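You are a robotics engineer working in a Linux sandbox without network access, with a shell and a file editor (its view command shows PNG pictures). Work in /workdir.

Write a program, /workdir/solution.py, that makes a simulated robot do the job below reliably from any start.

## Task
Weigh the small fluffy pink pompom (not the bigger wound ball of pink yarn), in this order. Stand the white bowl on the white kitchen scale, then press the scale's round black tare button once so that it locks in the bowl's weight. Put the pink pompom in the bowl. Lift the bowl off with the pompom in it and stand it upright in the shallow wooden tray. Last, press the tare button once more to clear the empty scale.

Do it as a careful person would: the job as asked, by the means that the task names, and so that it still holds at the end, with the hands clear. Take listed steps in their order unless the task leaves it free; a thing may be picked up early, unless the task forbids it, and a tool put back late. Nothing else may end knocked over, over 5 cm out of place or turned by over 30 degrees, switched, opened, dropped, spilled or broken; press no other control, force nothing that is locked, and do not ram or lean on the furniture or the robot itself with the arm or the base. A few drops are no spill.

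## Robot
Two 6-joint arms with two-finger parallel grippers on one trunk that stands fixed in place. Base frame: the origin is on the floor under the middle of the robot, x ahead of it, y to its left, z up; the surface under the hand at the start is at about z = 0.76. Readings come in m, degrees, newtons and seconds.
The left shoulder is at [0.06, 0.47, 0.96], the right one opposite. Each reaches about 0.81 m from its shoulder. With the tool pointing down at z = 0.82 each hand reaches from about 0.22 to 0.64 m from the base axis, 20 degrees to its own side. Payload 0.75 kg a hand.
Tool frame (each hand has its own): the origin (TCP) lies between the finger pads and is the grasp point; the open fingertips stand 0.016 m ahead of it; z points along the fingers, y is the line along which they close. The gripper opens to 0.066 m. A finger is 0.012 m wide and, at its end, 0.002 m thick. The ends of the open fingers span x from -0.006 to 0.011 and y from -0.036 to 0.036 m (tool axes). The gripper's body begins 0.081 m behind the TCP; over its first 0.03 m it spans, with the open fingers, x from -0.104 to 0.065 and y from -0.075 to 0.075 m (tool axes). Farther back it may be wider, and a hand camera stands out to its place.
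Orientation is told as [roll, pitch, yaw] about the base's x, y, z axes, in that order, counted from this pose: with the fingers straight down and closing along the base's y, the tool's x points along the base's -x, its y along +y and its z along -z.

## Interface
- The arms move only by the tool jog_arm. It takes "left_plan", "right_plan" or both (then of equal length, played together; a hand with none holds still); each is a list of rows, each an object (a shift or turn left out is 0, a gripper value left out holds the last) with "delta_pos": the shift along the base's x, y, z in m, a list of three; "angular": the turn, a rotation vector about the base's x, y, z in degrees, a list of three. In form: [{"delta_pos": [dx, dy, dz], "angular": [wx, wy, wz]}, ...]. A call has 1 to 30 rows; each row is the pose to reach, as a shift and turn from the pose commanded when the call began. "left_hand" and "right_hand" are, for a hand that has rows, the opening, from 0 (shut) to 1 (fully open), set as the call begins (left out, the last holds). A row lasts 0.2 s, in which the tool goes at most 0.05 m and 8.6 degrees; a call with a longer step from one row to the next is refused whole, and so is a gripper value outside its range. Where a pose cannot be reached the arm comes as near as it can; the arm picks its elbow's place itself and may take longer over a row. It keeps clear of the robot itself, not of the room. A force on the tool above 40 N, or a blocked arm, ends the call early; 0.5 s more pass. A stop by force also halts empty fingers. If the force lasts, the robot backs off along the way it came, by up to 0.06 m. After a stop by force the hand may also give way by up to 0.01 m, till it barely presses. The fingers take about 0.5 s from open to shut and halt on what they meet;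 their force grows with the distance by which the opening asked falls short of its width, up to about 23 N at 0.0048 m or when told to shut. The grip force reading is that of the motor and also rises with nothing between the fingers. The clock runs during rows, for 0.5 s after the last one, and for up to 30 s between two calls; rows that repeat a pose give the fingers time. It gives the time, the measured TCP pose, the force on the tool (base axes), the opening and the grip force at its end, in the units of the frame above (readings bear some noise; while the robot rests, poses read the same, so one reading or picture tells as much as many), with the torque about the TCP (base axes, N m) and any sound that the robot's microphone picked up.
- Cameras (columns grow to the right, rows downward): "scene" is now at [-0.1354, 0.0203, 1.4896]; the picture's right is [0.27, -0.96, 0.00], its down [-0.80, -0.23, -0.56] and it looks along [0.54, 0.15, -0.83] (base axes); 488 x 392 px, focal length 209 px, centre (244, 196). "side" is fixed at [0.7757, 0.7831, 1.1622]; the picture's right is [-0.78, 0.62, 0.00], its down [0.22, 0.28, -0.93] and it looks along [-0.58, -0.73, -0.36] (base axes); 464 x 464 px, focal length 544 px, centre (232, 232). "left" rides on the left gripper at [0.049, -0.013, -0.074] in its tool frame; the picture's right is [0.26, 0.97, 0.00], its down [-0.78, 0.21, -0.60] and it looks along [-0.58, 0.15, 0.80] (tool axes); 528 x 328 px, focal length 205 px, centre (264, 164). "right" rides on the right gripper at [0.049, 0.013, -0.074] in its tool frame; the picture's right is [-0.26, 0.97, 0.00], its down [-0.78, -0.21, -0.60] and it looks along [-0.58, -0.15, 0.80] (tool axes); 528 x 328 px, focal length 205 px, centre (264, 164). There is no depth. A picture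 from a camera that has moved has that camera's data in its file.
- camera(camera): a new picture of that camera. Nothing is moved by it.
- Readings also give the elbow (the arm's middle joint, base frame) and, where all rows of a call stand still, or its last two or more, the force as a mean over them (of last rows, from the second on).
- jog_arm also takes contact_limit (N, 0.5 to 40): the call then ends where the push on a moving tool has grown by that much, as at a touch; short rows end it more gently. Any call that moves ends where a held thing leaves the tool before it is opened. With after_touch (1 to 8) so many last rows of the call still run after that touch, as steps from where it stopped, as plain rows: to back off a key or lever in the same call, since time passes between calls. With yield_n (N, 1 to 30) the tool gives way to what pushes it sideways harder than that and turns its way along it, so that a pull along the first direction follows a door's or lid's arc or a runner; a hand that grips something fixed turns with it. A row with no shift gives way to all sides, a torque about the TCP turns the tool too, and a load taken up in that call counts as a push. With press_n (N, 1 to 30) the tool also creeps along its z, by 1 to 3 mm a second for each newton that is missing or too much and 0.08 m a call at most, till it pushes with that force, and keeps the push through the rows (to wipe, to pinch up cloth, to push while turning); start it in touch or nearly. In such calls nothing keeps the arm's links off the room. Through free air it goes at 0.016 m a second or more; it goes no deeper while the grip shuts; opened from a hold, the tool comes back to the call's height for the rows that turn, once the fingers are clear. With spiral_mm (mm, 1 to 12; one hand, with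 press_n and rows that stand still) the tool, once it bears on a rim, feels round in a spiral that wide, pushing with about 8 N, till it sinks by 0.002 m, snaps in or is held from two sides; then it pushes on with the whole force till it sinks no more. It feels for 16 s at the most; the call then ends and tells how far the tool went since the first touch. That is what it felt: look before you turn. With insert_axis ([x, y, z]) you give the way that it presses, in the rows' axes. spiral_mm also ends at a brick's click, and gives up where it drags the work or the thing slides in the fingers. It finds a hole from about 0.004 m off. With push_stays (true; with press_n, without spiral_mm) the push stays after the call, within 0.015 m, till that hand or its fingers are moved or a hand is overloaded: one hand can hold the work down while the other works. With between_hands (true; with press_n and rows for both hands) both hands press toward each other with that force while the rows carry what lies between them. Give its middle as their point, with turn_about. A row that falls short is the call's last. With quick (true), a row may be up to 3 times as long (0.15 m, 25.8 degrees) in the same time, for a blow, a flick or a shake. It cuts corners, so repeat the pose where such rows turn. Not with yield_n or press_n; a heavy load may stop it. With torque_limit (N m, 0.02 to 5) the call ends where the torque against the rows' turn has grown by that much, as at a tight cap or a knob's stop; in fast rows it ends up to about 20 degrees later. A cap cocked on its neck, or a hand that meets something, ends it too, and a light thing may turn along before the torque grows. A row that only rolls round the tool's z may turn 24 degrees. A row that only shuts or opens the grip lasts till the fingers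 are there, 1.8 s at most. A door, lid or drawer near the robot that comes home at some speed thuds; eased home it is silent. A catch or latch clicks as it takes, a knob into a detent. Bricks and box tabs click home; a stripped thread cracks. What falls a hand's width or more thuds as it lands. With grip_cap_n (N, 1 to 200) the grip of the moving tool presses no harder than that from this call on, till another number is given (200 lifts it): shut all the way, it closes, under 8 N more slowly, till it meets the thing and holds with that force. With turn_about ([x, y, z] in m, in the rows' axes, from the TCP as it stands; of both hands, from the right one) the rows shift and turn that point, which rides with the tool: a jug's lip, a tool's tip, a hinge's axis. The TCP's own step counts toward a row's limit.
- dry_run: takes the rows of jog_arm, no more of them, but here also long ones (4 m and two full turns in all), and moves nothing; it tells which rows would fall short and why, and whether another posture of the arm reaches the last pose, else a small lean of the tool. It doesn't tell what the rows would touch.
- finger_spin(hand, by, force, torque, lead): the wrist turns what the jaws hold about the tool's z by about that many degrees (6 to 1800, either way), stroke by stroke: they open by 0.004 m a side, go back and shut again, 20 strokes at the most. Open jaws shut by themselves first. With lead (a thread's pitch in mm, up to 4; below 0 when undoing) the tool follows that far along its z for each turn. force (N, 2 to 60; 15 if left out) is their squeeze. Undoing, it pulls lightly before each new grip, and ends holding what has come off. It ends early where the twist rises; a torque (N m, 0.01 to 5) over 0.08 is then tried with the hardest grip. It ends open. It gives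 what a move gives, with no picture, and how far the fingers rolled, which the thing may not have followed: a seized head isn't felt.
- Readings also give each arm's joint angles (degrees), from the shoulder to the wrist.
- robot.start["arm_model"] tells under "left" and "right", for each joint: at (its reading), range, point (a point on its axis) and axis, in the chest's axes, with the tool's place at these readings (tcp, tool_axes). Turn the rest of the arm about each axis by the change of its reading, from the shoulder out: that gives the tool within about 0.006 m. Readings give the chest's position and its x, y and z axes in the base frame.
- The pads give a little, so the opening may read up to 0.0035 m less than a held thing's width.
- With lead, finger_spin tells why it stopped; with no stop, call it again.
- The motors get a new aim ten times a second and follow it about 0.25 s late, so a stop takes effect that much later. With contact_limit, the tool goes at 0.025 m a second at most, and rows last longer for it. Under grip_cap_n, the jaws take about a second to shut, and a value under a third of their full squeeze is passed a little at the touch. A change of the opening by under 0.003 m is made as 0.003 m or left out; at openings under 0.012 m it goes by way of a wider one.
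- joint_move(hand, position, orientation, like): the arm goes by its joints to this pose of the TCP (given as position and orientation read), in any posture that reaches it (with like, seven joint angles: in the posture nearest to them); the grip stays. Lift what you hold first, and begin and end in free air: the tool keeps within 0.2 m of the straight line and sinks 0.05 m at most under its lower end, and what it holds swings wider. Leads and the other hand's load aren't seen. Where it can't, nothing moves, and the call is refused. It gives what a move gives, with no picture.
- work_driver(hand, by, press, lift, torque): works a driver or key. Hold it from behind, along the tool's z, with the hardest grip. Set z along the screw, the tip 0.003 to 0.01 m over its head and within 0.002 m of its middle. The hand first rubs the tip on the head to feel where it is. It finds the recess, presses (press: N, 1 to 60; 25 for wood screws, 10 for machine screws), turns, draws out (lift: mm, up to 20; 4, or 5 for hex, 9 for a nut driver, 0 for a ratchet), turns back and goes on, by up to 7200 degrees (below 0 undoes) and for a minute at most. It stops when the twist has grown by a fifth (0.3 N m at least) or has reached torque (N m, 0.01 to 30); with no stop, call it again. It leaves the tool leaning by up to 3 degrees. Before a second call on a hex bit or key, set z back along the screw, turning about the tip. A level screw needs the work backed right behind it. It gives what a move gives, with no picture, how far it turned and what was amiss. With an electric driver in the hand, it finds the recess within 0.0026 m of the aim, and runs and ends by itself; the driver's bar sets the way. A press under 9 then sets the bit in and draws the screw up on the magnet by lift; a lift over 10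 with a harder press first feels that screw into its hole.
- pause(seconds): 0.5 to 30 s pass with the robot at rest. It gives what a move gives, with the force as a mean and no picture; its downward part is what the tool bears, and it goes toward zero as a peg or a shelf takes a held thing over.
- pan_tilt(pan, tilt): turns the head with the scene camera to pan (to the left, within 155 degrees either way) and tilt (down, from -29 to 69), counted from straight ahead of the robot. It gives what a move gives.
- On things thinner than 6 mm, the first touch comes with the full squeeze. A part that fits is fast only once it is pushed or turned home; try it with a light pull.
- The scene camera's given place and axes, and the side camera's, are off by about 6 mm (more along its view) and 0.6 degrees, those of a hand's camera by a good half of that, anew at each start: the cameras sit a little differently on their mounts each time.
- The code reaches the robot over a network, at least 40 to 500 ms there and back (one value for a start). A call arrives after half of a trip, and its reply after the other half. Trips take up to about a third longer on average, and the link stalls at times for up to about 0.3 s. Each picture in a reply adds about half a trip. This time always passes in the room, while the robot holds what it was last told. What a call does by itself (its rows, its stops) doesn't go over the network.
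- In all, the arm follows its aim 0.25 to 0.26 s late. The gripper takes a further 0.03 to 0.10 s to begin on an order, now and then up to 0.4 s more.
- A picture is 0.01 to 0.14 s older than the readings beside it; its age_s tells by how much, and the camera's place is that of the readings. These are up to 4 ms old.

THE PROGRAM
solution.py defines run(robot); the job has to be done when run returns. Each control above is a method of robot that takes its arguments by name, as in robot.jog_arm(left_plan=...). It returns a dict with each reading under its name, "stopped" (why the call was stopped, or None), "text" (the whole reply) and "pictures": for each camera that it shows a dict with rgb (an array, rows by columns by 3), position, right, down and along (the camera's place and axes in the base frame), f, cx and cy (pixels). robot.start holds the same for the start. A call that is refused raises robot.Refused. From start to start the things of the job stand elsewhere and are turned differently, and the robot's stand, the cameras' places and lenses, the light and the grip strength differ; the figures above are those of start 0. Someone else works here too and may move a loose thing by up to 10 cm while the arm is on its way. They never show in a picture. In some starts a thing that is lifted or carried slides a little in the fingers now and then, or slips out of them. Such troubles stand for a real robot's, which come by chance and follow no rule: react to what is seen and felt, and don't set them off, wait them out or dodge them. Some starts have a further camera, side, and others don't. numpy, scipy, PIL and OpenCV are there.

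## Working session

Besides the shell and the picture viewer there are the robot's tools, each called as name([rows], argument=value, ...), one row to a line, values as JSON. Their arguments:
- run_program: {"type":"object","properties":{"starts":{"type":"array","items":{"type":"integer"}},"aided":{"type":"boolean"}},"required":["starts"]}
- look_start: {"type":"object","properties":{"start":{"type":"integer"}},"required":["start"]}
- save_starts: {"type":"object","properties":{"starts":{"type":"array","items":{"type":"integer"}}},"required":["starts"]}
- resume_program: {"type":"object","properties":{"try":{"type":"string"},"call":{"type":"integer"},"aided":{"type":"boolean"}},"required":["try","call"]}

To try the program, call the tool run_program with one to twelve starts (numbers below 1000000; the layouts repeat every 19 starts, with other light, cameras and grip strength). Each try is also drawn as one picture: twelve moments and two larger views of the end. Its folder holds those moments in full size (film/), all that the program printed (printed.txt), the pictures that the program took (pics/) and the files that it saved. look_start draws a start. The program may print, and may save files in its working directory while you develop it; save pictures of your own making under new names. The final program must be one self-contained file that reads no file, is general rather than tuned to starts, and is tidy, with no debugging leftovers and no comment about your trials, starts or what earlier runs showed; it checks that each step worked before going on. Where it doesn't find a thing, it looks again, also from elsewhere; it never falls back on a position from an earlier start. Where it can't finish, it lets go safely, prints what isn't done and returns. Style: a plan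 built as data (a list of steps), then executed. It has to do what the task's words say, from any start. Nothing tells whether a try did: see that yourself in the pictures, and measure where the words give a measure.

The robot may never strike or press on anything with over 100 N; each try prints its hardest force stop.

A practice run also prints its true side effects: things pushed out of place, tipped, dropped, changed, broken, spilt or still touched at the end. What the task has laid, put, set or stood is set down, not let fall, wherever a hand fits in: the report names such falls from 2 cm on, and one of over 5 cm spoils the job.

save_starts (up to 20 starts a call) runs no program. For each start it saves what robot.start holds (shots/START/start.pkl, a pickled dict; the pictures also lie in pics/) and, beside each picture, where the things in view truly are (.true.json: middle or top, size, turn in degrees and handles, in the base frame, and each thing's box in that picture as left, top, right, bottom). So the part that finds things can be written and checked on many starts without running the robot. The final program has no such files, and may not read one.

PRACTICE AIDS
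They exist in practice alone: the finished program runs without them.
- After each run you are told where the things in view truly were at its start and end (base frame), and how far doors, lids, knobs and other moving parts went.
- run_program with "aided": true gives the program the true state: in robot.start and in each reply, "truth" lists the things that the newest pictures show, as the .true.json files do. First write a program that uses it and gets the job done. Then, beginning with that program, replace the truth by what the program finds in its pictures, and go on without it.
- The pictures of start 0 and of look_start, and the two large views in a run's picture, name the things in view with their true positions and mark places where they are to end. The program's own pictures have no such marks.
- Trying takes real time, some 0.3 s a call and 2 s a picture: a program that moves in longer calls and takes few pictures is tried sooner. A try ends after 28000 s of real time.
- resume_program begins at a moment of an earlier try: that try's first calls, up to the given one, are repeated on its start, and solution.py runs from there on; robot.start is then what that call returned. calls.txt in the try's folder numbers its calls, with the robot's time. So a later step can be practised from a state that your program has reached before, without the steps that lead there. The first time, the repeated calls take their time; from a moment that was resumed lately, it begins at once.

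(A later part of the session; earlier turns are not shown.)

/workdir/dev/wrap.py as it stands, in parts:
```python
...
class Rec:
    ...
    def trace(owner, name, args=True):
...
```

View /workdir/runs/008_start11/film.png

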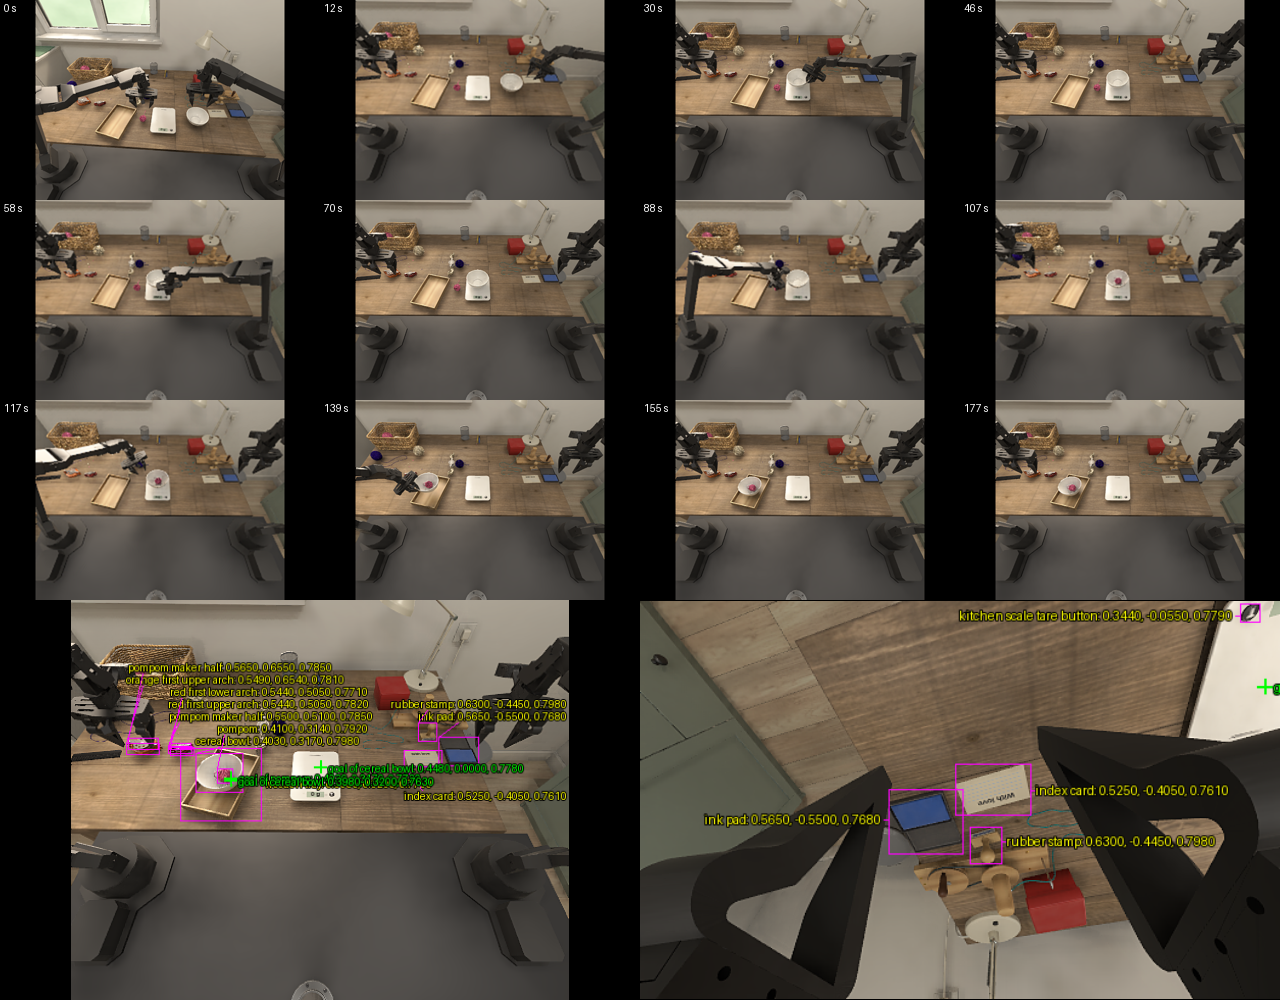

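run_program(starts=[3,6,7,10,12,13,15,17,18,20,21,24], aided=true)

```text
start 3: the program ran to its end; ended at 193 s after 127 calls; force stops 0; side effects: none; picture: runs/009_start3/film.png
truly, at the start (base frame, m): cereal bowl middle [0.45, -0.245, 0.794], turned 177.0 degrees; kitchen scale pan top [0.448, 0.0, 0.778], turned -90.0 degrees; kitchen scale tare button middle [0.344, -0.055, 0.779], slid to -0.0 (shut 0.0, open 0.002); pompom middle [0.424, 0.147, 0.78]; bowl top [0.45, -0.245, 0.768], turned 177.0 degrees; wooden tray top [0.434, 0.323, 0.763], turned 155.0 degrees; kitchen scale middle [0.43, 0.0, 0.769], turned -90.0 degrees; pompom tie middle [0.479, 0.147, 0.764]; wooden tray middle [0.434, 0.323, 0.775], turned 155.0 degrees; index card middle [0.525, -0.405, 0.761], turned -87.0 degrees; loose yarn middle [0.657, -0.271, 0.773]; cream second upper arch middle [0.589, 0.21, 0.781], turned to 168.0 degrees (shut 0.0, open 180.0); cream second lower arch middle [0.589, 0.21, 0.772], turned to 168.0 degrees (shut 0.0, open 180.0); rubber stamp middle [0.63, -0.445, 0.798], turned -84.0 degrees; pompom middle [0.659, 0.148, 0.786]; pompom maker half middle [0.672, 0.214, 0.785], turned 1.0 degrees
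truly, at the end (base frame, m): cereal bowl middle [0.44, 0.32, 0.798], turned -168.0 degrees; kitchen scale pan top [0.448, 0.0, 0.778], turned -90.0 degrees; kitchen scale tare button middle [0.344, -0.055, 0.779], slid to -0.0 (shut 0.0, open 0.002); pompom middle [0.454, 0.315, 0.791]; bowl top [0.44, 0.32, 0.772], turned -168.0 degrees; wooden tray top [0.434, 0.323, 0.763], turned 155.0 degrees; pompom tie middle [0.443, 0.339, 0.778]; wooden tray middle [0.434, 0.323, 0.775], turned 155.0 degrees; pompom maker half middle [0.55, 0.51, 0.785], turned -78.0 degrees; red first upper arch middle [0.544, 0.505, 0.782], turned to 0.0 degrees (shut 0.0, open 180.0); index card middle [0.525, -0.405, 0.761], turned -87.0 degrees; red first lower arch middle [0.544, 0.505, 0.771], turned to 0.0 degrees (shut 0.0, open 180.0); red second upper arch middle [0.556, 0.515, 0.782], turned to -0.0 degrees (shut 0.0, open 180.0); red second lower arch middle [0.556, 0.515, 0.771], turned to -0.0 degrees (shut 0.0, open 180.0); pompom maker middle [0.55, 0.51, 0.768], turned -78.0 degrees; ink pad middle [0.565, -0.55, 0.768], turned -90.0 degrees
truly, parts that move: kitchen scale tare button slides from 0 (shut) to 2 (open) mm: -0 at the start, -0 to 2 on the way, -0 at the end; cream second upper arch turns from 0 (shut) to 180 (open) degrees: 168 at the start, 168 to 168 on the way, 168 at the end; cream second lower arch turns from 0 (shut) to 180 (open) degrees: 168 at the start, 168 to 168 on the way, 168 at the end; red first upper arch turns from 0 (shut) to 180 (open) degrees: 0 at the start, 0 to 0 on the way, 0 at the end; red first lower arch turns from 0 (shut) to 180 (open) degrees: 0 at the start, 0 to 0 on the way, 0 at the end; orange first upper arch turns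 from 0 (shut) to 180 (open) degrees: 0 at the start, 0 to 0 on the way, 0 at the end; yarn winder spindle turns from 0 (shut) to 360 (open) degrees: 0 at the start, 0 to 0 on the way, 0 at the end; yarn winder crank turns from 0 (shut) to 360 (open) degrees: 0 at the start, 0 to 0 on the way, 0 at the end
Done: stand the bowl on the scale.
Done: tare the scale with the bowl on it.
Done: put the pompom in the bowl.
Done: stand the bowl in the tray.
Done: clear the empty scale.

start 6: the program ran to its end; ended at 167 s after 132 calls; force stops 0; side effects: none; picture: runs/009_start6/film.png
truly, at the start (base frame, m): cereal bowl middle [0.448, -0.243, 0.794], turned 16.0 degrees; kitchen scale pan top [0.448, 0.0, 0.778], turned -90.0 degrees; kitchen scale tare button middle [0.344, -0.055, 0.779], slid to -0.0 (shut 0.0, open 0.002); pompom middle [0.424, 0.147, 0.78]; bowl top [0.448, -0.243, 0.768], turned 16.0 degrees; wooden tray top [0.37, 0.325, 0.763], turned 160.0 degrees; kitchen scale middle [0.43, 0.0, 0.769], turned -90.0 degrees; pompom tie middle [0.479, 0.147, 0.764]; wooden tray middle [0.37, 0.325, 0.775], turned 160.0 degrees; cream second upper arch middle [0.589, 0.21, 0.781], turned to 168.0 degrees (shut 0.0, open 180.0); cream second lower arch middle [0.589, 0.21, 0.772], turned to 168.0 degrees (shut 0.0, open 180.0); index card middle [0.525, -0.405, 0.761], turned -87.0 degrees; pompom middle [0.659, 0.148, 0.786]; loose yarn middle [0.657, -0.271, 0.773]; pompom maker half middle [0.672, 0.214, 0.785], turned 1.0 degrees; pompom hanging loop middle [0.675, 0.099, 0.765]
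truly, at the end (base frame, m): cereal bowl middle [0.376, 0.33, 0.798], turned 63.0 degrees; kitchen scale pan top [0.448, 0.0, 0.778], turned -90.0 degrees; pompom middle [0.389, 0.332, 0.791]; bowl top [0.376, 0.33, 0.772], turned 63.0 degrees; wooden tray top [0.37, 0.325, 0.763], turned 160.0 degrees; pompom tie middle [0.374, 0.345, 0.777]; wooden tray middle [0.37, 0.325, 0.775], turned 160.0 degrees; index card middle [0.525, -0.405, 0.761], turned -87.0 degrees; pompom maker half middle [0.55, 0.51, 0.785], turned -78.0 degrees; red first upper arch middle [0.544, 0.505, 0.782], turned to 0.0 degrees (shut 0.0, open 180.0); red first lower arch middle [0.544, 0.505, 0.771], turned to 0.0 degrees (shut 0.0, open 180.0); red second upper arch middle [0.556, 0.515, 0.782], turned to -0.0 degrees (shut 0.0, open 180.0); red second lower arch middle [0.556, 0.515, 0.771], turned to -0.0 degrees (shut 0.0, open 180.0); ink pad middle [0.565, -0.55, 0.768], turned -90.0 degrees; rubber stamp middle [0.63, -0.445, 0.798], turned -84.0 degrees; orange first upper arch middle [0.549, 0.654, 0.781], turned to 0.0 degrees (shut 0.0, open 180.0)
truly, parts that move: kitchen scale tare button slides from 0 (shut) to 2 (open) mm: -0 at the start, -0 to 2 on the way, -0 at the end; cream second upper arch turns from 0 (shut) to 180 (open) degrees: 168 at the start, 168 to 168 on the way, 168 at the end; cream second lower arch turns from 0 (shut) to 180 (open) degrees: 168 at the start, 168 to 168 on the way, 168 at the end; red first upper arch turns from 0 (shut) to 180 (open) degrees: 0 at the start, 0 to 0 on the way, 0 at the end; red first lower arch turns from 0 (shut) to 180 (open) degrees: 0 at the start, 0 to 0 on the way, 0 at the end; red second upper arch turns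 from 0 (shut) to 180 (open) degrees: -0 at the start, -0 to -0 on the way, -0 at the end; red second lower arch turns from 0 (shut) to 180 (open) degrees: -0 at the start, -0 to -0 on the way, -0 at the end; yarn winder spindle turns from 0 (shut) to 360 (open) degrees: 0 at the start, 0 to 0 on the way, 0 at the end
Done: stand the bowl on the scale.
Done: tare the scale with the bowl on it.
Done: put the pompom in the bowl.
Done: stand the bowl in the tray.
Done: clear the empty scale.

start 7: the program ran to its end; ended at 153 s after 129 calls; force stops 0; side effects: none; picture: runs/009_start7/film.png
truly, at the start (base frame, m): cereal bowl middle [0.361, -0.224, 0.794], turned 12.0 degrees; kitchen scale pan top [0.448, 0.0, 0.778], turned -90.0 degrees; kitchen scale tare button middle [0.344, -0.055, 0.779], slid to -0.0 (shut 0.0, open 0.002); pompom middle [0.424, 0.147, 0.78]; bowl top [0.361, -0.224, 0.768], turned 12.0 degrees; wooden tray top [0.358, 0.328, 0.763], turned -162.0 degrees; kitchen scale middle [0.43, 0.0, 0.769], turned -90.0 degrees; pompom tie middle [0.479, 0.147, 0.764]; wooden tray middle [0.358, 0.328, 0.775], turned -162.0 degrees; index card middle [0.525, -0.405, 0.761], turned -87.0 degrees
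truly, at the end (base frame, m): cereal bowl middle [0.357, 0.33, 0.798], turned -61.0 degrees; kitchen scale pan top [0.448, 0.0, 0.778], turned -90.0 degrees; kitchen scale tare button middle [0.344, -0.055, 0.779], slid to -0.0 (shut 0.0, open 0.002); pompom middle [0.354, 0.327, 0.792]; bowl top [0.357, 0.33, 0.772], turned -61.0 degrees; wooden tray top [0.358, 0.328, 0.763], turned -162.0 degrees; pompom tie middle [0.376, 0.33, 0.779]; wooden tray middle [0.358, 0.328, 0.775], turned -162.0 degrees; pompom maker half middle [0.55, 0.51, 0.785], turned -78.0 degrees; index card middle [0.525, -0.405, 0.761], turned -87.0 degrees; red first upper arch middle [0.544, 0.505, 0.782], turned to 0.0 degrees (shut 0.0, open 180.0); red first lower arch middle [0.544, 0.505, 0.771], turned to 0.0 degrees (shut 0.0, open 180.0); red second upper arch middle [0.556, 0.515, 0.782], turned to -0.0 degrees (shut 0.0, open 180.0); red second lower arch middle [0.556, 0.515, 0.771], turned to -0.0 degrees (shut 0.0, open 180.0); pompom maker middle [0.55, 0.51, 0.768], turned -78.0 degrees; ink pad middle [0.565, -0.55, 0.768], turned -90.0 degrees
truly, parts that move: kitchen scale tare button slides from 0 (shut) to 2 (open) mm: -0 at the start, -0 to 2 on the way, -0 at the end; red first upper arch turns from 0 (shut) to 180 (open) degrees: 0 at the start, 0 to 0 on the way, 0 at the end; red first lower arch turns from 0 (shut) to 180 (open) degrees: 0 at the start, 0 to 0 on the way, 0 at the end; red second upper arch turns from 0 (shut) to 180 (open) degrees: -0 at the start, -0 to -0 on the way, -0 at the end; red second lower arch turns from 0 (shut) to 180 (open) degrees: -0 at the start, -0 to -0 on the way, -0 at the end; yarn winder spindle turns from 0 (shut)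 to 360 (open) degrees: 0 at the start, 0 to 0 on the way, 0 at the end; cream second upper arch turns from 0 (shut) to 180 (open) degrees: 168 at the start, 168 to 168 on the way, 168 at the end; cream second lower arch turns from 0 (shut) to 180 (open) degrees: 168 at the start, 168 to 168 on the way, 168 at the end
Done: stand the bowl on the scale.
Done: tare the scale with the bowl on it.
Done: put the pompom in the bowl.
Done: stand the bowl in the tray.
Done: clear the empty scale.

start 10: the program ran to its end; ended at 163 s after 129 calls; force stops 0; side effects: none; picture: runs/009_start10/film.png
truly, at the start (base frame, m): cereal bowl middle [0.39, -0.26, 0.794], turned -72.0 degrees; kitchen scale pan top [0.448, 0.0, 0.778], turned -90.0 degrees; kitchen scale tare button middle [0.344, -0.055, 0.779], slid to -0.0 (shut 0.0, open 0.002); pompom middle [0.424, 0.147, 0.78]; bowl top [0.39, -0.26, 0.768], turned -72.0 degrees; wooden tray top [0.32, 0.337, 0.763], turned 95.0 degrees; pompom tie middle [0.479, 0.147, 0.764]; kitchen scale middle [0.43, 0.0, 0.769], turned -90.0 degrees; wooden tray middle [0.32, 0.337, 0.775], turned 95.0 degrees; cream second upper arch middle [0.589, 0.21, 0.781], turned to 168.0 degrees (shut 0.0, open 180.0); cream second lower arch middle [0.589, 0.21, 0.772], turned to 168.0 degrees (shut 0.0, open 180.0); pompom middle [0.659, 0.148, 0.786]; pompom maker half middle [0.672, 0.214, 0.785], turned 1.0 degrees; pompom hanging loop middle [0.675, 0.099, 0.765]; pompom maker middle [0.672, 0.214, 0.768], turned 1.0 degrees; index card middle [0.525, -0.405, 0.761], turned -87.0 degrees
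truly, at the end (base frame, m): cereal bowl middle [0.319, 0.337, 0.798], turned -87.0 degrees; kitchen scale pan top [0.448, 0.0, 0.778], turned -90.0 degrees; kitchen scale tare button middle [0.344, -0.055, 0.779], slid to -0.0 (shut 0.0, open 0.002); pompom middle [0.325, 0.329, 0.792]; bowl top [0.319, 0.337, 0.772], turned -87.0 degrees; wooden tray top [0.32, 0.337, 0.763], turned 95.0 degrees; pompom tie middle [0.332, 0.356, 0.779]; wooden tray middle [0.32, 0.337, 0.775], turned 95.0 degrees; pompom maker half middle [0.55, 0.51, 0.785], turned -78.0 degrees; red first upper arch middle [0.544, 0.505, 0.782], turned to 0.0 degrees (shut 0.0, open 180.0); index card middle [0.525, -0.405, 0.761], turned -87.0 degrees; red first lower arch middle [0.544, 0.505, 0.771], turned to 0.0 degrees (shut 0.0, open 180.0); red second upper arch middle [0.556, 0.515, 0.782], turned to -0.0 degrees (shut 0.0, open 180.0); pompom maker middle [0.55, 0.51, 0.768], turned -78.0 degrees; ink pad middle [0.565, -0.55, 0.768], turned -90.0 degrees; rubber stamp middle [0.63, -0.445, 0.798], turned -84.0 degrees
truly, parts that move: kitchen scale tare button slides from 0 (shut) to 2 (open) mm: -0 at the start, -0 to 2 on the way, -0 at the end; cream second upper arch turns from 0 (shut) to 180 (open) degrees: 168 at the start, 168 to 168 on the way, 168 at the end; cream second lower arch turns from 0 (shut) to 180 (open) degrees: 168 at the start, 168 to 168 on the way, 168 at the end; red first upper arch turns from 0 (shut) to 180 (open) degrees: 0 at the start, 0 to 0 on the way, 0 at the end; red first lower arch turns from 0 (shut) to 180 (open) degrees: 0 at the start, 0 to 0 on the way, 0 at the end; orange first upper arch turns from 0 (shut) to 180 (open) degrees: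 0 at the start, 0 to 0 on the way, 0 at the end; yarn winder spindle turns from 0 (shut) to 360 (open) degrees: 0 at the start, 0 to 0 on the way, 0 at the end; red second upper arch turns from 0 (shut) to 180 (open) degrees: -0 at the start, -0 to -0 on the way, -0 at the end
Done: stand the bowl on the scale.
Done: tare the scale with the bowl on it.
Done: put the pompom in the bowl.
Done: stand the bowl in the tray.
Done: clear the empty scale.

start 12: the program ran to its end; ended at 165 s after 131 calls; force stops 0; side effects: none; picture: runs/009_start12/film.png
truly, at the start (base frame, m): cereal bowl middle [0.437, -0.184, 0.794], turned 90.0 degrees; kitchen scale pan top [0.448, 0.0, 0.778], turned -90.0 degrees; kitchen scale tare button middle [0.344, -0.055, 0.779], slid to -0.0 (shut 0.0, open 0.002); pompom middle [0.424, 0.147, 0.78]; bowl top [0.437, -0.184, 0.768], turned 90.0 degrees; wooden tray top [0.329, 0.423, 0.763], turned 116.0 degrees; pompom tie middle [0.479, 0.147, 0.764]; kitchen scale middle [0.43, 0.0, 0.769], turned -90.0 degrees; cream second upper arch middle [0.589, 0.21, 0.781], turned to 168.0 degrees (shut 0.0, open 180.0); cream second lower arch middle [0.589, 0.21, 0.772], turned to 168.0 degrees (shut 0.0, open 180.0); wooden tray middle [0.329, 0.423, 0.775], turned 116.0 degrees; pompom middle [0.659, 0.148, 0.786]; pompom maker half middle [0.672, 0.214, 0.785], turned 1.0 degrees; pompom maker middle [0.672, 0.214, 0.768], turned 1.0 degrees; pompom hanging loop middle [0.675, 0.099, 0.765]; index card middle [0.525, -0.405, 0.761], turned -87.0 degrees
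truly, at the end (base frame, m): cereal bowl middle [0.334, 0.425, 0.798], turned 94.0 degrees; kitchen scale pan top [0.448, 0.0, 0.778], turned -90.0 degrees; kitchen scale tare button middle [0.344, -0.055, 0.779], slid to -0.0 (shut 0.0, open 0.002); pompom middle [0.342, 0.418, 0.792]; bowl top [0.334, 0.425, 0.772], turned 94.0 degrees; wooden tray top [0.329, 0.423, 0.763], turned 116.0 degrees; pompom tie middle [0.337, 0.441, 0.778]; wooden tray middle [0.329, 0.423, 0.775], turned 116.0 degrees; pompom maker half middle [0.55, 0.51, 0.785], turned -78.0 degrees; red first upper arch middle [0.544, 0.505, 0.782], turned to 0.0 degrees (shut 0.0, open 180.0); index card middle [0.525, -0.405, 0.761], turned -87.0 degrees; red first lower arch middle [0.544, 0.505, 0.771], turned to 0.0 degrees (shut 0.0, open 180.0); red second upper arch middle [0.556, 0.515, 0.782], turned to -0.0 degrees (shut 0.0, open 180.0); pompom maker middle [0.55, 0.51, 0.768], turned -78.0 degrees; ink pad middle [0.565, -0.55, 0.768], turned -90.0 degrees; rubber stamp middle [0.63, -0.445, 0.798], turned -84.0 degrees
truly, parts that move: kitchen scale tare button slides from 0 (shut) to 2 (open) mm: -0 at the start, -0 to 1.9 on the way, -0 at the end; cream second upper arch turns from 0 (shut) to 180 (open) degrees: 168 at the start, 168 to 168 on the way, 168 at the end; cream second lower arch turns from 0 (shut) to 180 (open) degrees: 168 at the start, 168 to 168 on the way, 168 at the end; red first upper arch turns from 0 (shut) to 180 (open) degrees: 0 at the start, 0 to 0 on the way, 0 at the end; red first lower arch turns from 0 (shut) to 180 (open) degrees: 0 at the start, 0 to 0 on the way, 0 at the end; red second upper arch turns from 0 (shut) to 180 (open) degrees: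 -0 at the start, -0 to -0 on the way, -0 at the end; yarn winder spindle turns from 0 (shut) to 360 (open) degrees: 0 at the start, 0 to 0 on the way, 0 at the end; orange first upper arch turns from 0 (shut) to 180 (open) degrees: 0 at the start, 0 to 0 on the way, 0 at the end
Done: stand the bowl on the scale.
Done: tare the scale with the bowl on it.
Done: put the pompom in the bowl.
Done: stand the bowl in the tray.
Done: clear the empty scale.

start 13: the program ran to its end; ended at 179 s after 125 calls; force stops 0; side effects: none; picture: runs/009_start13/film.png
truly, at the start (base frame, m): cereal bowl middle [0.355, -0.185, 0.794], turned -10.0 degrees; kitchen scale pan top [0.448, 0.05, 0.778], turned -90.0 degrees; kitchen scale tare button middle [0.344, -0.005, 0.779], slid to -0.0 (shut 0.0, open 0.002); pompom middle [0.424, 0.197, 0.78]; bowl top [0.355, -0.185, 0.768], turned -10.0 degrees; wooden tray top [0.354, 0.441, 0.763], turned 129.0 degrees; kitchen scale middle [0.43, 0.05, 0.769], turned -90.0 degrees; pompom tie middle [0.479, 0.197, 0.764]; index card middle [0.525, -0.355, 0.761], turned -87.0 degrees; loose yarn middle [0.657, -0.221, 0.773]; wooden tray middle [0.354, 0.441, 0.775], turned 129.0 degrees
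truly, at the end (base frame, m): cereal bowl middle [0.36, 0.448, 0.798], turned -24.0 degrees; kitchen scale pan top [0.448, 0.05, 0.778], turned -90.0 degrees; kitchen scale tare button middle [0.344, -0.005, 0.779], slid to -0.0 (shut 0.0, open 0.002); pompom middle [0.368, 0.448, 0.792]; bowl top [0.36, 0.448, 0.772], turned -24.0 degrees; wooden tray top [0.354, 0.441, 0.763], turned 129.0 degrees; pompom tie middle [0.379, 0.448, 0.777]; wooden tray middle [0.354, 0.441, 0.775], turned 129.0 degrees; index card middle [0.525, -0.355, 0.761], turned -87.0 degrees; pompom maker half middle [0.55, 0.56, 0.785], turned -78.0 degrees; red first upper arch middle [0.544, 0.555, 0.782], turned to 0.0 degrees (shut 0.0, open 180.0); red first lower arch middle [0.544, 0.555, 0.771], turned to 0.0 degrees (shut 0.0, open 180.0); ink pad middle [0.565, -0.5, 0.768], turned -90.0 degrees; red second upper arch middle [0.556, 0.565, 0.782], turned to -0.0 degrees (shut 0.0, open 180.0); red second lower arch middle [0.556, 0.565, 0.771], turned to -0.0 degrees (shut 0.0, open 180.0); pompom maker middle [0.55, 0.56, 0.768], turned -78.0 degrees
truly, parts that move: kitchen scale tare button slides from 0 (shut) to 2 (open) mm: -0 at the start, -0 to 2 on the way, -0 at the end; red first upper arch turns from 0 (shut) to 180 (open) degrees: 0 at the start, 0 to 0 on the way, 0 at the end; red first lower arch turns from 0 (shut) to 180 (open) degrees: 0 at the start, 0 to 0 on the way, 0 at the end; red second upper arch turns from 0 (shut) to 180 (open) degrees: -0 at the start, -0 to -0 on the way, -0 at the end; red second lower arch turns from 0 (shut) to 180 (open) degrees: -0 at the start, -0 to -0 on the way, -0 at the end; yarn winder spindle turns from 0 (shut) to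 360 (open) degrees: 0 at the start, 0 to 0 on the way, 0 at the end; cream second upper arch turns from 0 (shut) to 180 (open) degrees: 168 at the start, 168 to 168 on the way, 168 at the end; cream second lower arch turns from 0 (shut) to 180 (open) degrees: 168 at the start, 168 to 168 on the way, 168 at the end
Done: stand the bowl on the scale.
Done: tare the scale with the bowl on it.
Done: put the pompom in the bowl.
Done: stand the bowl in the tray.
Done: clear the empty scale.

start 15: the program ran to its end; ended at 223 s after 158 calls; force stops 0; side effects: none; picture: runs/009_start15/film.png
truly, at the start (base frame, m): cereal bowl middle [0.365, -0.218, 0.794], turned 17.0 degrees; kitchen scale pan top [0.448, 0.0, 0.778], turned -90.0 degrees; kitchen scale tare button middle [0.344, -0.055, 0.779], slid to -0.0 (shut 0.0, open 0.002); pompom middle [0.424, 0.147, 0.78]; bowl top [0.365, -0.218, 0.768], turned 17.0 degrees; wooden tray top [0.329, 0.376, 0.763], turned -3.0 degrees; kitchen scale middle [0.43, 0.0, 0.769], turned -90.0 degrees; pompom tie middle [0.479, 0.147, 0.764]; wooden tray middle [0.329, 0.376, 0.775], turned -3.0 degrees; index card middle [0.525, -0.405, 0.761], turned -87.0 degrees; loose yarn middle [0.657, -0.271, 0.773]; cream second upper arch middle [0.589, 0.21, 0.781], turned to 168.0 degrees (shut 0.0, open 180.0); cream second lower arch middle [0.589, 0.21, 0.772], turned to 168.0 degrees (shut 0.0, open 180.0)
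truly, at the end (base frame, m): cereal bowl middle [0.326, 0.375, 0.798], turned 32.0 degrees; kitchen scale pan top [0.448, 0.0, 0.778], turned -90.0 degrees; kitchen scale tare button middle [0.344, -0.055, 0.779], slid to -0.0 (shut 0.0, open 0.002); pompom middle [0.33, 0.364, 0.792]; bowl top [0.326, 0.375, 0.772], turned 32.0 degrees; wooden tray top [0.329, 0.376, 0.763], turned -3.0 degrees; pompom tie middle [0.332, 0.387, 0.778]; wooden tray middle [0.329, 0.376, 0.775], turned -3.0 degrees; pompom maker half middle [0.55, 0.51, 0.785], turned -78.0 degrees; red first upper arch middle [0.544, 0.505, 0.782], turned to 0.0 degrees (shut 0.0, open 180.0); index card middle [0.525, -0.405, 0.761], turned -87.0 degrees; ink pad middle [0.565, -0.55, 0.768], turned -90.0 degrees; orange first upper arch middle [0.549, 0.654, 0.781], turned to 0.0 degrees (shut 0.0, open 180.0); rubber stamp middle [0.63, -0.445, 0.798], turned -84.0 degrees; pompom maker half middle [0.565, 0.655, 0.785], turned -98.0 degrees; orange first lower arch middle [0.549, 0.654, 0.772], turned to 0.0 degrees (shut 0.0, open 180.0)
truly, parts that move: kitchen scale tare button slides from 0 (shut) to 2 (open) mm: -0 at the start, -0 to 2 on the way, -0 at the end; cream second upper arch turns from 0 (shut) to 180 (open) degrees: 168 at the start, 168 to 168 on the way, 168 at the end; cream second lower arch turns from 0 (shut) to 180 (open) degrees: 168 at the start, 168 to 168 on the way, 168 at the end; red first upper arch turns from 0 (shut) to 180 (open) degrees: 0 at the start, 0 to 0 on the way, 0 at the end; orange first upper arch turns from 0 (shut) to 180 (open) degrees: 0 at the start, 0 to 0 on the way, 0 at the end; orange first lower arch turns from 0 (shut) to 180 (open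) degrees: 0 at the start, 0 to 0 on the way, 0 at the end; yarn winder spindle turns from 0 (shut) to 360 (open) degrees: 0 at the start, 0 to 0 on the way, 0 at the end; yarn winder crank turns from 0 (shut) to 360 (open) degrees: 0 at the start, 0 to 0 on the way, 0 at the end
Trying to stand the bowl on the scale: the bowl isn't where it was.
Done: stand the bowl on the scale.
Done: tare the scale with the bowl on it.
Done: put the pompom in the bowl.
Done: stand the bowl in the tray.
Done: clear the empty scale.

start 17: the program ran to its end; ended at 185 s after 130 calls; force stops 0; side effects: none; picture: runs/009_start17/film.png
truly, at the start (base frame, m): cereal bowl middle [0.371, -0.209, 0.794], turned 13.0 degrees; kitchen scale pan top [0.448, 0.0, 0.778], turned -90.0 degrees; kitchen scale tare button middle [0.344, -0.055, 0.779], slid to -0.0 (shut 0.0, open 0.002); pompom middle [0.424, 0.147, 0.78]; bowl top [0.371, -0.209, 0.768], turned 13.0 degrees; wooden tray top [0.311, 0.34, 0.763], turned -83.0 degrees; kitchen scale middle [0.43, 0.0, 0.769], turned -90.0 degrees; pompom tie middle [0.479, 0.147, 0.764]; wooden tray middle [0.311, 0.34, 0.775], turned -83.0 degrees; index card middle [0.525, -0.405, 0.761], turned -87.0 degrees; loose yarn middle [0.657, -0.271, 0.773]; cream second upper arch middle [0.589, 0.21, 0.781], turned to 168.0 degrees (shut 0.0, open 180.0); cream second lower arch middle [0.589, 0.21, 0.772], turned to 168.0 degrees (shut 0.0, open 180.0); pompom middle [0.659, 0.148, 0.786]; rubber stamp middle [0.63, -0.445, 0.798], turned -84.0 degrees; pompom maker half middle [0.672, 0.214, 0.785], turned 1.0 degrees
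truly, at the end (base frame, m): cereal bowl middle [0.311, 0.34, 0.798], turned -10.0 degrees; kitchen scale pan top [0.448, 0.0, 0.778], turned -90.0 degrees; kitchen scale tare button middle [0.344, -0.055, 0.779], slid to -0.0 (shut 0.0, open 0.002); pompom middle [0.322, 0.338, 0.792]; bowl top [0.311, 0.34, 0.772], turned -10.0 degrees; wooden tray top [0.311, 0.34, 0.763], turned -83.0 degrees; pompom tie middle [0.311, 0.327, 0.777]; wooden tray middle [0.311, 0.34, 0.775], turned -83.0 degrees; pompom maker half middle [0.55, 0.51, 0.785], turned -78.0 degrees; red first upper arch middle [0.544, 0.505, 0.782], turned to 0.0 degrees (shut 0.0, open 180.0); index card middle [0.525, -0.405, 0.761], turned -87.0 degrees; red first lower arch middle [0.544, 0.505, 0.771], turned to 0.0 degrees (shut 0.0, open 180.0); red second upper arch middle [0.556, 0.515, 0.782], turned to -0.0 degrees (shut 0.0, open 180.0); pompom maker middle [0.55, 0.51, 0.768], turned -78.0 degrees; ink pad middle [0.565, -0.55, 0.768], turned -90.0 degrees; rubber stamp middle [0.63, -0.445, 0.798], turned -84.0 degrees
truly, parts that move: kitchen scale tare button slides from 0 (shut) to 2 (open) mm: -0 at the start, -0 to 2 on the way, -0 at the end; cream second upper arch turns from 0 (shut) to 180 (open) degrees: 168 at the start, 168 to 168 on the way, 168 at the end; cream second lower arch turns from 0 (shut) to 180 (open) degrees: 168 at the start, 168 to 168 on the way, 168 at the end; red first upper arch turns from 0 (shut) to 180 (open) degrees: 0 at the start, 0 to 0 on the way, 0 at the end; red first lower arch turns from 0 (shut) to 180 (open) degrees: 0 at the start, 0 to 0 on the way, 0 at the end; red second upper arch turns from 0 (shut) to 180 (open) degrees: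 -0 at the start, -0 to -0 on the way, -0 at the end; orange first upper arch turns from 0 (shut) to 180 (open) degrees: 0 at the start, 0 to 0 on the way, 0 at the end; yarn winder spindle turns from 0 (shut) to 360 (open) degrees: 0 at the start, 0 to 0 on the way, 0 at the end
Done: stand the bowl on the scale.
Done: tare the scale with the bowl on it.
Done: put the pompom in the bowl.
Done: stand the bowl in the tray.
Done: clear the empty scale.

start 18: the program ran to its end; ended at 153 s after 123 calls; force stops 0; side effects: none; picture: runs/009_start18/film.png
truly, at the start (base frame, m): cereal bowl middle [0.37, -0.181, 0.794], turned 170.0 degrees; kitchen scale pan top [0.448, 0.05, 0.778], turned -90.0 degrees; kitchen scale tare button middle [0.344, -0.005, 0.779], slid to -0.0 (shut 0.0, open 0.002); pompom middle [0.424, 0.197, 0.78]; bowl top [0.37, -0.181, 0.768], turned 170.0 degrees; wooden tray top [0.327, 0.44, 0.763], turned -68.0 degrees; kitchen scale middle [0.43, 0.05, 0.769], turned -90.0 degrees; pompom tie middle [0.479, 0.197, 0.764]; wooden tray middle [0.327, 0.44, 0.775], turned -68.0 degrees; cream second upper arch middle [0.589, 0.26, 0.781], turned to 168.0 degrees (shut 0.0, open 180.0); cream second lower arch middle [0.589, 0.26, 0.772], turned to 168.0 degrees (shut 0.0, open 180.0); loose yarn middle [0.657, -0.221, 0.773]; index card middle [0.525, -0.355, 0.761], turned -87.0 degrees; pompom middle [0.659, 0.198, 0.786]
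truly, at the end (base frame, m): cereal bowl middle [0.326, 0.445, 0.798], turned 156.0 degrees; kitchen scale pan top [0.448, 0.05, 0.778], turned -90.0 degrees; kitchen scale tare button middle [0.344, -0.005, 0.779], slid to -0.0 (shut 0.0, open 0.002); pompom middle [0.331, 0.443, 0.792]; bowl top [0.326, 0.445, 0.772], turned 156.0 degrees; wooden tray top [0.327, 0.44, 0.763], turned -68.0 degrees; pompom tie middle [0.357, 0.455, 0.785]; wooden tray middle [0.327, 0.44, 0.775], turned -68.0 degrees; index card middle [0.525, -0.355, 0.761], turned -87.0 degrees; ink pad middle [0.565, -0.5, 0.768], turned -90.0 degrees; pompom maker half middle [0.55, 0.56, 0.785], turned -78.0 degrees; red first upper arch middle [0.544, 0.555, 0.782], turned to 0.0 degrees (shut 0.0, open 180.0); red first lower arch middle [0.544, 0.555, 0.771], turned to 0.0 degrees (shut 0.0, open 180.0); red second upper arch middle [0.556, 0.565, 0.782], turned to -0.0 degrees (shut 0.0, open 180.0); red second lower arch middle [0.556, 0.565, 0.771], turned to -0.0 degrees (shut 0.0, open 180.0); rubber stamp middle [0.63, -0.395, 0.798], turned -84.0 degrees
truly, parts that move: kitchen scale tare button slides from 0 (shut) to 2 (open) mm: -0 at the start, -0 to 2 on the way, -0 at the end; cream second upper arch turns from 0 (shut) to 180 (open) degrees: 168 at the start, 168 to 168 on the way, 168 at the end; cream second lower arch turns from 0 (shut) to 180 (open) degrees: 168 at the start, 168 to 168 on the way, 168 at the end; red first upper arch turns from 0 (shut) to 180 (open) degrees: 0 at the start, 0 to 0 on the way, 0 at the end; red first lower arch turns from 0 (shut) to 180 (open) degrees: 0 at the start, 0 to 0 on the way, 0 at the end; red second upper arch turns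 from 0 (shut) to 180 (open) degrees: -0 at the start, -0 to -0 on the way, -0 at the end; red second lower arch turns from 0 (shut) to 180 (open) degrees: -0 at the start, -0 to -0 on the way, -0 at the end; yarn winder spindle turns from 0 (shut) to 360 (open) degrees: 0 at the start, 0 to 0 on the way, 0 at the end
Done: stand the bowl on the scale.
Done: tare the scale with the bowl on it.
Done: put the pompom in the bowl.
Done: stand the bowl in the tray.
Done: clear the empty scale.

start 20: the program ran to its end; ended at 165 s after 125 calls; force stops 0; side effects: none; picture: runs/009_start20/film.png
truly, at the start (base frame, m): cereal bowl middle [0.477, -0.179, 0.794], turned -10.0 degrees; kitchen scale pan top [0.448, 0.05, 0.778], turned -90.0 degrees; kitchen scale tare button middle [0.344, -0.005, 0.779], slid to -0.0 (shut 0.0, open 0.002); pompom middle [0.424, 0.197, 0.78]; bowl top [0.477, -0.179, 0.768], turned -10.0 degrees; wooden tray top [0.363, 0.422, 0.763], turned 172.0 degrees; kitchen scale middle [0.43, 0.05, 0.769], turned -90.0 degrees; pompom tie middle [0.479, 0.197, 0.764]; loose yarn middle [0.657, -0.221, 0.773]; index card middle [0.525, -0.355, 0.761], turned -87.0 degrees; wooden tray middle [0.363, 0.422, 0.775], turned 172.0 degrees
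truly, at the end (base frame, m): cereal bowl middle [0.367, 0.425, 0.798], turned 18.0 degrees; kitchen scale pan top [0.448, 0.05, 0.778], turned -90.0 degrees; kitchen scale tare button middle [0.344, -0.005, 0.779], slid to -0.0 (shut 0.0, open 0.002); pompom middle [0.375, 0.425, 0.792]; bowl top [0.367, 0.425, 0.772], turned 18.0 degrees; wooden tray top [0.363, 0.422, 0.763], turned 172.0 degrees; pompom tie middle [0.362, 0.448, 0.779]; wooden tray middle [0.363, 0.422, 0.775], turned 172.0 degrees; index card middle [0.525, -0.355, 0.761], turned -87.0 degrees; pompom maker half middle [0.55, 0.56, 0.785], turned -78.0 degrees; red first upper arch middle [0.544, 0.555, 0.782], turned to 0.0 degrees (shut 0.0, open 180.0); ink pad middle [0.565, -0.5, 0.768], turned -90.0 degrees; red first lower arch middle [0.544, 0.555, 0.771], turned to 0.0 degrees (shut 0.0, open 180.0); red second upper arch middle [0.556, 0.565, 0.782], turned to -0.0 degrees (shut 0.0, open 180.0); red second lower arch middle [0.556, 0.565, 0.771], turned to -0.0 degrees (shut 0.0, open 180.0); rubber stamp middle [0.63, -0.395, 0.798], turned -84.0 degrees
truly, parts that move: kitchen scale tare button slides from 0 (shut) to 2 (open) mm: -0 at the start, -0 to 2 on the way, -0 at the end; red first upper arch turns from 0 (shut) to 180 (open) degrees: 0 at the start, 0 to 0 on the way, 0 at the end; red second upper arch turns from 0 (shut) to 180 (open) degrees: -0 at the start, -0 to -0 on the way, -0 at the end; red second lower arch turns from 0 (shut) to 180 (open) degrees: -0 at the start, -0 to -0 on the way, -0 at the end; cream second upper arch turns from 0 (shut) to 180 (open) degrees: 168 at the start, 168 to 168 on the way, 168 at the end; red first lower arch turns from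 0 (shut) to 180 (open) degrees: 0 at the start, 0 to 0 on the way, 0 at the end; yarn winder spindle turns from 0 (shut) to 360 (open) degrees: 0 at the start, 0 to 0 on the way, 0 at the end; yarn winder crank turns from 0 (shut) to 360 (open) degrees: 0 at the start, 0 to 0 on the way, 0 at the end
Done: stand the bowl on the scale.
Done: tare the scale with the bowl on it.
Done: put the pompom in the bowl.
Done: stand the bowl in the tray.
Done: clear the empty scale.

start 21: the program ran to its end; ended at 181 s after 128 calls; force stops 0; side effects: none; picture: runs/009_start21/film.png
truly, at the start (base frame, m): cereal bowl middle [0.385, -0.282, 0.794], turned 103.0 degrees; kitchen scale pan top [0.448, 0.0, 0.778], turned -90.0 degrees; kitchen scale tare button middle [0.344, -0.055, 0.779], slid to -0.0 (shut 0.0, open 0.002); pompom middle [0.424, 0.147, 0.78]; bowl top [0.385, -0.282, 0.768], turned 103.0 degrees; wooden tray top [0.343, 0.344, 0.763], turned -84.0 degrees; pompom tie middle [0.479, 0.147, 0.764]; kitchen scale middle [0.43, 0.0, 0.769], turned -90.0 degrees; wooden tray middle [0.343, 0.344, 0.775], turned -84.0 degrees; cream second upper arch middle [0.589, 0.21, 0.781], turned to 168.0 degrees (shut 0.0, open 180.0); cream second lower arch middle [0.589, 0.21, 0.772], turned to 168.0 degrees (shut 0.0, open 180.0); pompom middle [0.659, 0.148, 0.786]; pompom maker half middle [0.672, 0.214, 0.785], turned 1.0 degrees; pompom maker middle [0.672, 0.214, 0.768], turned 1.0 degrees; pompom hanging loop middle [0.675, 0.099, 0.765]
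truly, at the end (base frame, m): cereal bowl middle [0.349, 0.348, 0.798], turned 95.0 degrees; kitchen scale pan top [0.448, 0.0, 0.778], turned -90.0 degrees; pompom middle [0.356, 0.341, 0.792]; bowl top [0.349, 0.348, 0.772], turned 95.0 degrees; wooden tray top [0.343, 0.344, 0.763], turned -84.0 degrees; pompom tie middle [0.361, 0.367, 0.779]; wooden tray middle [0.343, 0.344, 0.775], turned -84.0 degrees; pompom maker half middle [0.55, 0.51, 0.785], turned -78.0 degrees; red first upper arch middle [0.544, 0.505, 0.782], turned to 0.0 degrees (shut 0.0, open 180.0); index card middle [0.525, -0.405, 0.761], turned -87.0 degrees; red first lower arch middle [0.544, 0.505, 0.771], turned to 0.0 degrees (shut 0.0, open 180.0); red second upper arch middle [0.556, 0.515, 0.782], turned to -0.0 degrees (shut 0.0, open 180.0); red second lower arch middle [0.556, 0.515, 0.771], turned to -0.0 degrees (shut 0.0, open 180.0); pompom maker middle [0.55, 0.51, 0.768], turned -78.0 degrees; ink pad middle [0.565, -0.55, 0.768], turned -90.0 degrees; rubber stamp middle [0.63, -0.445, 0.798], turned -84.0 degrees
truly, parts that move: kitchen scale tare button slides from 0 (shut) to 2 (open) mm: -0 at the start, -0 to 2 on the way, -0 at the end; cream second upper arch turns from 0 (shut) to 180 (open) degrees: 168 at the start, 168 to 168 on the way, 168 at the end; cream second lower arch turns from 0 (shut) to 180 (open) degrees: 168 at the start, 168 to 168 on the way, 168 at the end; red first upper arch turns from 0 (shut) to 180 (open) degrees: 0 at the start, 0 to 0 on the way, 0 at the end; red first lower arch turns from 0 (shut) to 180 (open) degrees: 0 at the start, 0 to 0 on the way, 0 at the end; red second upper arch turns from 0 (shut) to 180 (open) degrees: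 -0 at the start, -0 to -0 on the way, -0 at the end; red second lower arch turns from 0 (shut) to 180 (open) degrees: -0 at the start, -0 to -0 on the way, -0 at the end; yarn winder spindle turns from 0 (shut) to 360 (open) degrees: 0 at the start, 0 to 0 on the way, 0 at the end
Done: stand the bowl on the scale.
Done: tare the scale with the bowl on it.
Done: put the pompom in the bowl.
Done: stand the bowl in the tray.
Done: clear the empty scale.

start 24: the program ran to its end; ended at 173 s after 137 calls; force stops 0; side effects: none; picture: runs/009_start24/film.png
truly, at the start (base frame, m): cereal bowl middle [0.311, -0.22, 0.794], turned 98.0 degrees; kitchen scale pan top [0.448, 0.0, 0.778], turned -90.0 degrees; kitchen scale tare button middle [0.344, -0.055, 0.779], slid to -0.0 (shut 0.0, open 0.002); pompom middle [0.424, 0.147, 0.78]; bowl top [0.311, -0.22, 0.768], turned 98.0 degrees; wooden tray top [0.343, 0.36, 0.763], turned 162.0 degrees; kitchen scale middle [0.43, 0.0, 0.769], turned -90.0 degrees; pompom tie middle [0.479, 0.147, 0.764]; wooden tray middle [0.343, 0.36, 0.775], turned 162.0 degrees; cream second upper arch middle [0.589, 0.21, 0.781], turned to 168.0 degrees (shut 0.0, open 180.0)
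truly, at the end (base frame, m): cereal bowl middle [0.346, 0.367, 0.798], turned 101.0 degrees; kitchen scale pan top [0.448, 0.0, 0.778], turned -90.0 degrees; kitchen scale tare button middle [0.344, -0.055, 0.779], slid to -0.0 (shut 0.0, open 0.002); pompom middle [0.347, 0.366, 0.793]; bowl top [0.346, 0.367, 0.772], turned 101.0 degrees; wooden tray top [0.343, 0.36, 0.763], turned 162.0 degrees; pompom tie middle [0.373, 0.378, 0.784]; wooden tray middle [0.343, 0.36, 0.775], turned 162.0 degrees; pompom maker half middle [0.55, 0.51, 0.785], turned -78.0 degrees; red first upper arch middle [0.544, 0.505, 0.782], turned to 0.0 degrees (shut 0.0, open 180.0); index card middle [0.525, -0.405, 0.761], turned -87.0 degrees; red second upper arch middle [0.556, 0.515, 0.782], turned to -0.0 degrees (shut 0.0, open 180.0); red second lower arch middle [0.556, 0.515, 0.771], turned to -0.0 degrees (shut 0.0, open 180.0); ink pad middle [0.565, -0.55, 0.768], turned -90.0 degrees; rubber stamp middle [0.63, -0.445, 0.798], turned -84.0 degrees; orange first upper arch middle [0.549, 0.654, 0.781], turned to 0.0 degrees (shut 0.0, open 180.0)
truly, parts that move: kitchen scale tare button slides from 0 (shut) to 2 (open) mm: -0 at the start, -0 to 2 on the way, -0 at the end; cream second upper arch turns from 0 (shut) to 180 (open) degrees: 168 at the start, 168 to 168 on the way, 168 at the end; red first upper arch turns from 0 (shut) to 180 (open) degrees: 0 at the start, 0 to 0 on the way, 0 at the end; red second upper arch turns from 0 (shut) to 180 (open) degrees: -0 at the start, -0 to -0 on the way, -0 at the end; red second lower arch turns from 0 (shut) to 180 (open) degrees: -0 at the start, -0 to -0 on the way, -0 at the end; orange first upper arch turns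 from 0 (shut) to 180 (open) degrees: 0 at the start, 0 to 0 on the way, 0 at the end; yarn winder spindle turns from 0 (shut) to 360 (open) degrees: 0 at the start, 0 to 0 on the way, 0 at the end; cream second lower arch turns from 0 (shut) to 180 (open) degrees: 168 at the start, 168 to 168 on the way, 168 at the end
Trying to stand the bowl on the scale: the bowl isn't where it was.
Done: stand the bowl on the scale.
Done: tare the scale with the bowl on it.
Done: put the pompom in the bowl.
Done: stand the bowl in the tray.
Done: clear the empty scale.
```

```bash
cd /workdir && cat > dev/an.py <<'E'
import sys,re,glob,pickle,numpy as np
for d in sorted(sum((glob.glob('/workdir/runs/%s*'%a) for a in sys.argv[1:]),[])):
    try: T=open(d+'/trace.txt').read().split('\n')
    except: continue
    sc={}
    for l in T:
        m=re.match(r'\s+search (.*?) = S\(.* s([\d.]+) v([\d.]+)',l)
        if m: sc.setdefault(m[1][:7],[]).append(float(m[2]))
    nones=[l.split()[1] for l in T if re.match(r'\s+(search|seat_from|text_width).*= None',l)]
    holds=[np.array(re.findall(r'-?[\d.]+(?:e-?\d+)?',l.split('=')[1]),float) for l in T if 'hold_on_bowl' in l]
    low=[l.split('=')[1].strip() for l in T if l.strip().startswith('lower')]
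    tw=[l.split('=')[1].strip() for l in T if 'text_width' in l]
    clicks=sum(l.count('click') for l in T); thud=sum(l.count('thud') for l in T)
    print(d.split('/')[-1],'min',{k[:5]+k[6:]:min(v) for k,v in sc.items()},'none',nones,'low',low,'tw',tw,'clk',clicks,'thud',thud)
    print('    holds',' '.join('%d/%.0f,%.0f'%(h[2]*1000,h[3],h[4]) for h in holds),[l.strip() for l in T if 'SETBACK' in l])
E
python3 dev/an.py 008 009
```

```text
008_start0 min {'bowl': 0.69, 'scale': 0.85, 'tray': 0.82, 'pompo': 0.86, 'scales': 1.0} none [] low ['0.0055', '0.0049', '0.0045'] tw ['0.048', '0.028', '0.049', '0.028'] clk 2 thud 0
    holds 47/22,9 48/24,2 46/-22,-2 46/-22,-2 []
008_start11 min {'bowl': 0.76, 'scale': 0.89, 'tray': 0.85, 'pompo': 0.81, 'scales': 0.98} none [] low ['0.0029', '0.0022', '0.0054'] tw ['0.048', '0.028', '0.049', '0.028'] clk 2 thud 0
    holds 50/23,1 46/25,1 48/-22,0 47/-23,0 []
008_start2 min {'bowl': 0.72, 'scale': 0.92, 'tray': 0.93, 'pompo': 0.81, 'scales': 0.98} none [] low ['0.0058', '0.0015', '0.0029'] tw ['0.048', '0.028', '0.048', '0.028'] clk 2 thud 0
    holds 50/18,3 49/19,1 49/-18,-0 49/-19,1 []
009_start10 min {'bowl': 0.78, 'scale': 0.94, 'tray': 0.86, 'pompo': 0.86, 'scales': 0.93} none [] low ['0.0066', '0.0018', '0.002'] tw ['0.047', '0.028', '0.048', '0.028'] clk 2 thud 0
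    holds 51/18,1 49/18,1 49/-19,1 49/-20,-2 []
009_start12 min {'bowl': 0.77, 'scale': 0.87, 'tray': 0.74, 'pompo': 0.79, 'scales': 0.91} none [] low ['0.0029', '0.0021', '0.0043'] tw ['0.047', '0.028', '0.048', '0.028'] clk 2 thud 0
    holds 50/19,1 48/20,-1 48/-19,0 48/-19,-0 []
009_start13 min {'bowl': 0.79, 'scale': 0.85, 'tray': 0.87, 'pompo': 0.84, 'scales': 0.93} none [] low ['0.0056', '0.0015', '0.0064'] tw ['0.048', '0.028', '0.049', '0.028'] clk 2 thud 0
    holds 48/16,3 47/22,0 50/-19,0 50/-19,-0 []
009_start15 min {'bowl': 0.69, 'scale': 0.89, 'tray': 0.73, 'pompo': 0.79, 'scales': 0.93} none ['bowl'] low ['0.0037', '0.0015', '0.0029'] tw ['0.047', '0.028', '0.048', '0.028'] clk 2 thud 0
    holds 52/23,1 50/25,0 51/-20,0 51/-20,1 51/-20,1 ["!! SETBACK the bowl isn't where it was"]
009_start17 min {'bowl': 0.64, 'scale': 0.9, 'tray': 0.83, 'pompo': 0.9, 'scales': 1.0} none [] low ['0.0047', '0.0025', '0.0014'] tw ['0.048', '0.028', '0.048', '0.028'] clk 2 thud 0
    holds 49/14,1 50/18,2 50/18,2 50/-19,1 50/-18,1 []
009_start18 min {'bowl': 0.68, 'scale': 0.92, 'tray': 0.92, 'pompo': 0.92, 'scales': 0.95} none [] low ['0.0053', '0.0008', '0.001'] tw ['0.048', '0.028', '0.049', '0.028'] clk 2 thud 0
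    holds 47/13,-3 47/23,1 48/-18,1 49/-18,-0 []
009_start20 min {'bowl': 0.8, 'scale': 0.89, 'tray': 0.8, 'pompo': 0.77, 'scales': 0.93} none [] low ['0.0034', '0.0021', '0.0016'] tw ['0.048', '0.028', '0.048', '0.028'] clk 2 thud 0
    holds 49/21,-0 46/23,-1 48/-22,-1 47/-22,-0 []
009_start21 min {'bowl': 0.75, 'scale': 0.91, 'tray': 0.92, 'pompo': 0.86, 'scales': 0.98} none [] low ['0.0035', '0.0018', '0.0035'] tw ['0.048', '0.028', '0.049', '0.028'] clk 2 thud 0
    holds 49/19,3 49/19,3 47/-21,-1 46/-22,0 []
009_start24 min {'bowl': 0.67, 'scale': 0.95, 'tray': 0.86, 'pompo': 0.92, 'scales': 0.98} none ['bowl'] low ['0.0054', '0.003', '0.007'] tw ['0.048', '0.028', '0.048', '0.028'] clk 2 thud 0
    holds 50/21,1 48/22,0 48/-23,0 48/-22,1 48/-22,1 ["!! SETBACK the bowl isn't where it was"]
009_start3 min {'bowl': 0.83, 'scale': 0.89, 'tray': 0.87, 'pompo': 0.89, 'scales': 0.94} none [] low ['0.0065', '0.002', '0.0023'] tw ['0.048', '0.028', '0.048', '0.028'] clk 2 thud 0
    holds 49/19,3 48/20,2 48/-22,-2 46/-23,-2 []
009_start6 min {'bowl': 0.8, 'scale': 0.91, 'tray': 0.81, 'pompo': 0.94, 'scales': 0.98} none [] low ['0.0083', '0.0008', '0.0094'] tw ['0.048', '0.028', '0.048', '0.028'] clk 2 thud 0
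    holds 48/21,3 48/21,-1 47/-21,-1 46/-21,-1 []
009_start7 min {'bowl': 0.82, 'scale': 0.89, 'tray': 0.85, 'pompo': 0.93, 'scales': 0.98} none [] low ['0.0074', '0.004', '0.0027'] tw ['0.048', '0.028', '0.049', '0.028'] clk 2 thud 0
    holds 47/17,5 49/20,-1 49/-21,-1 49/-22,0 []
```

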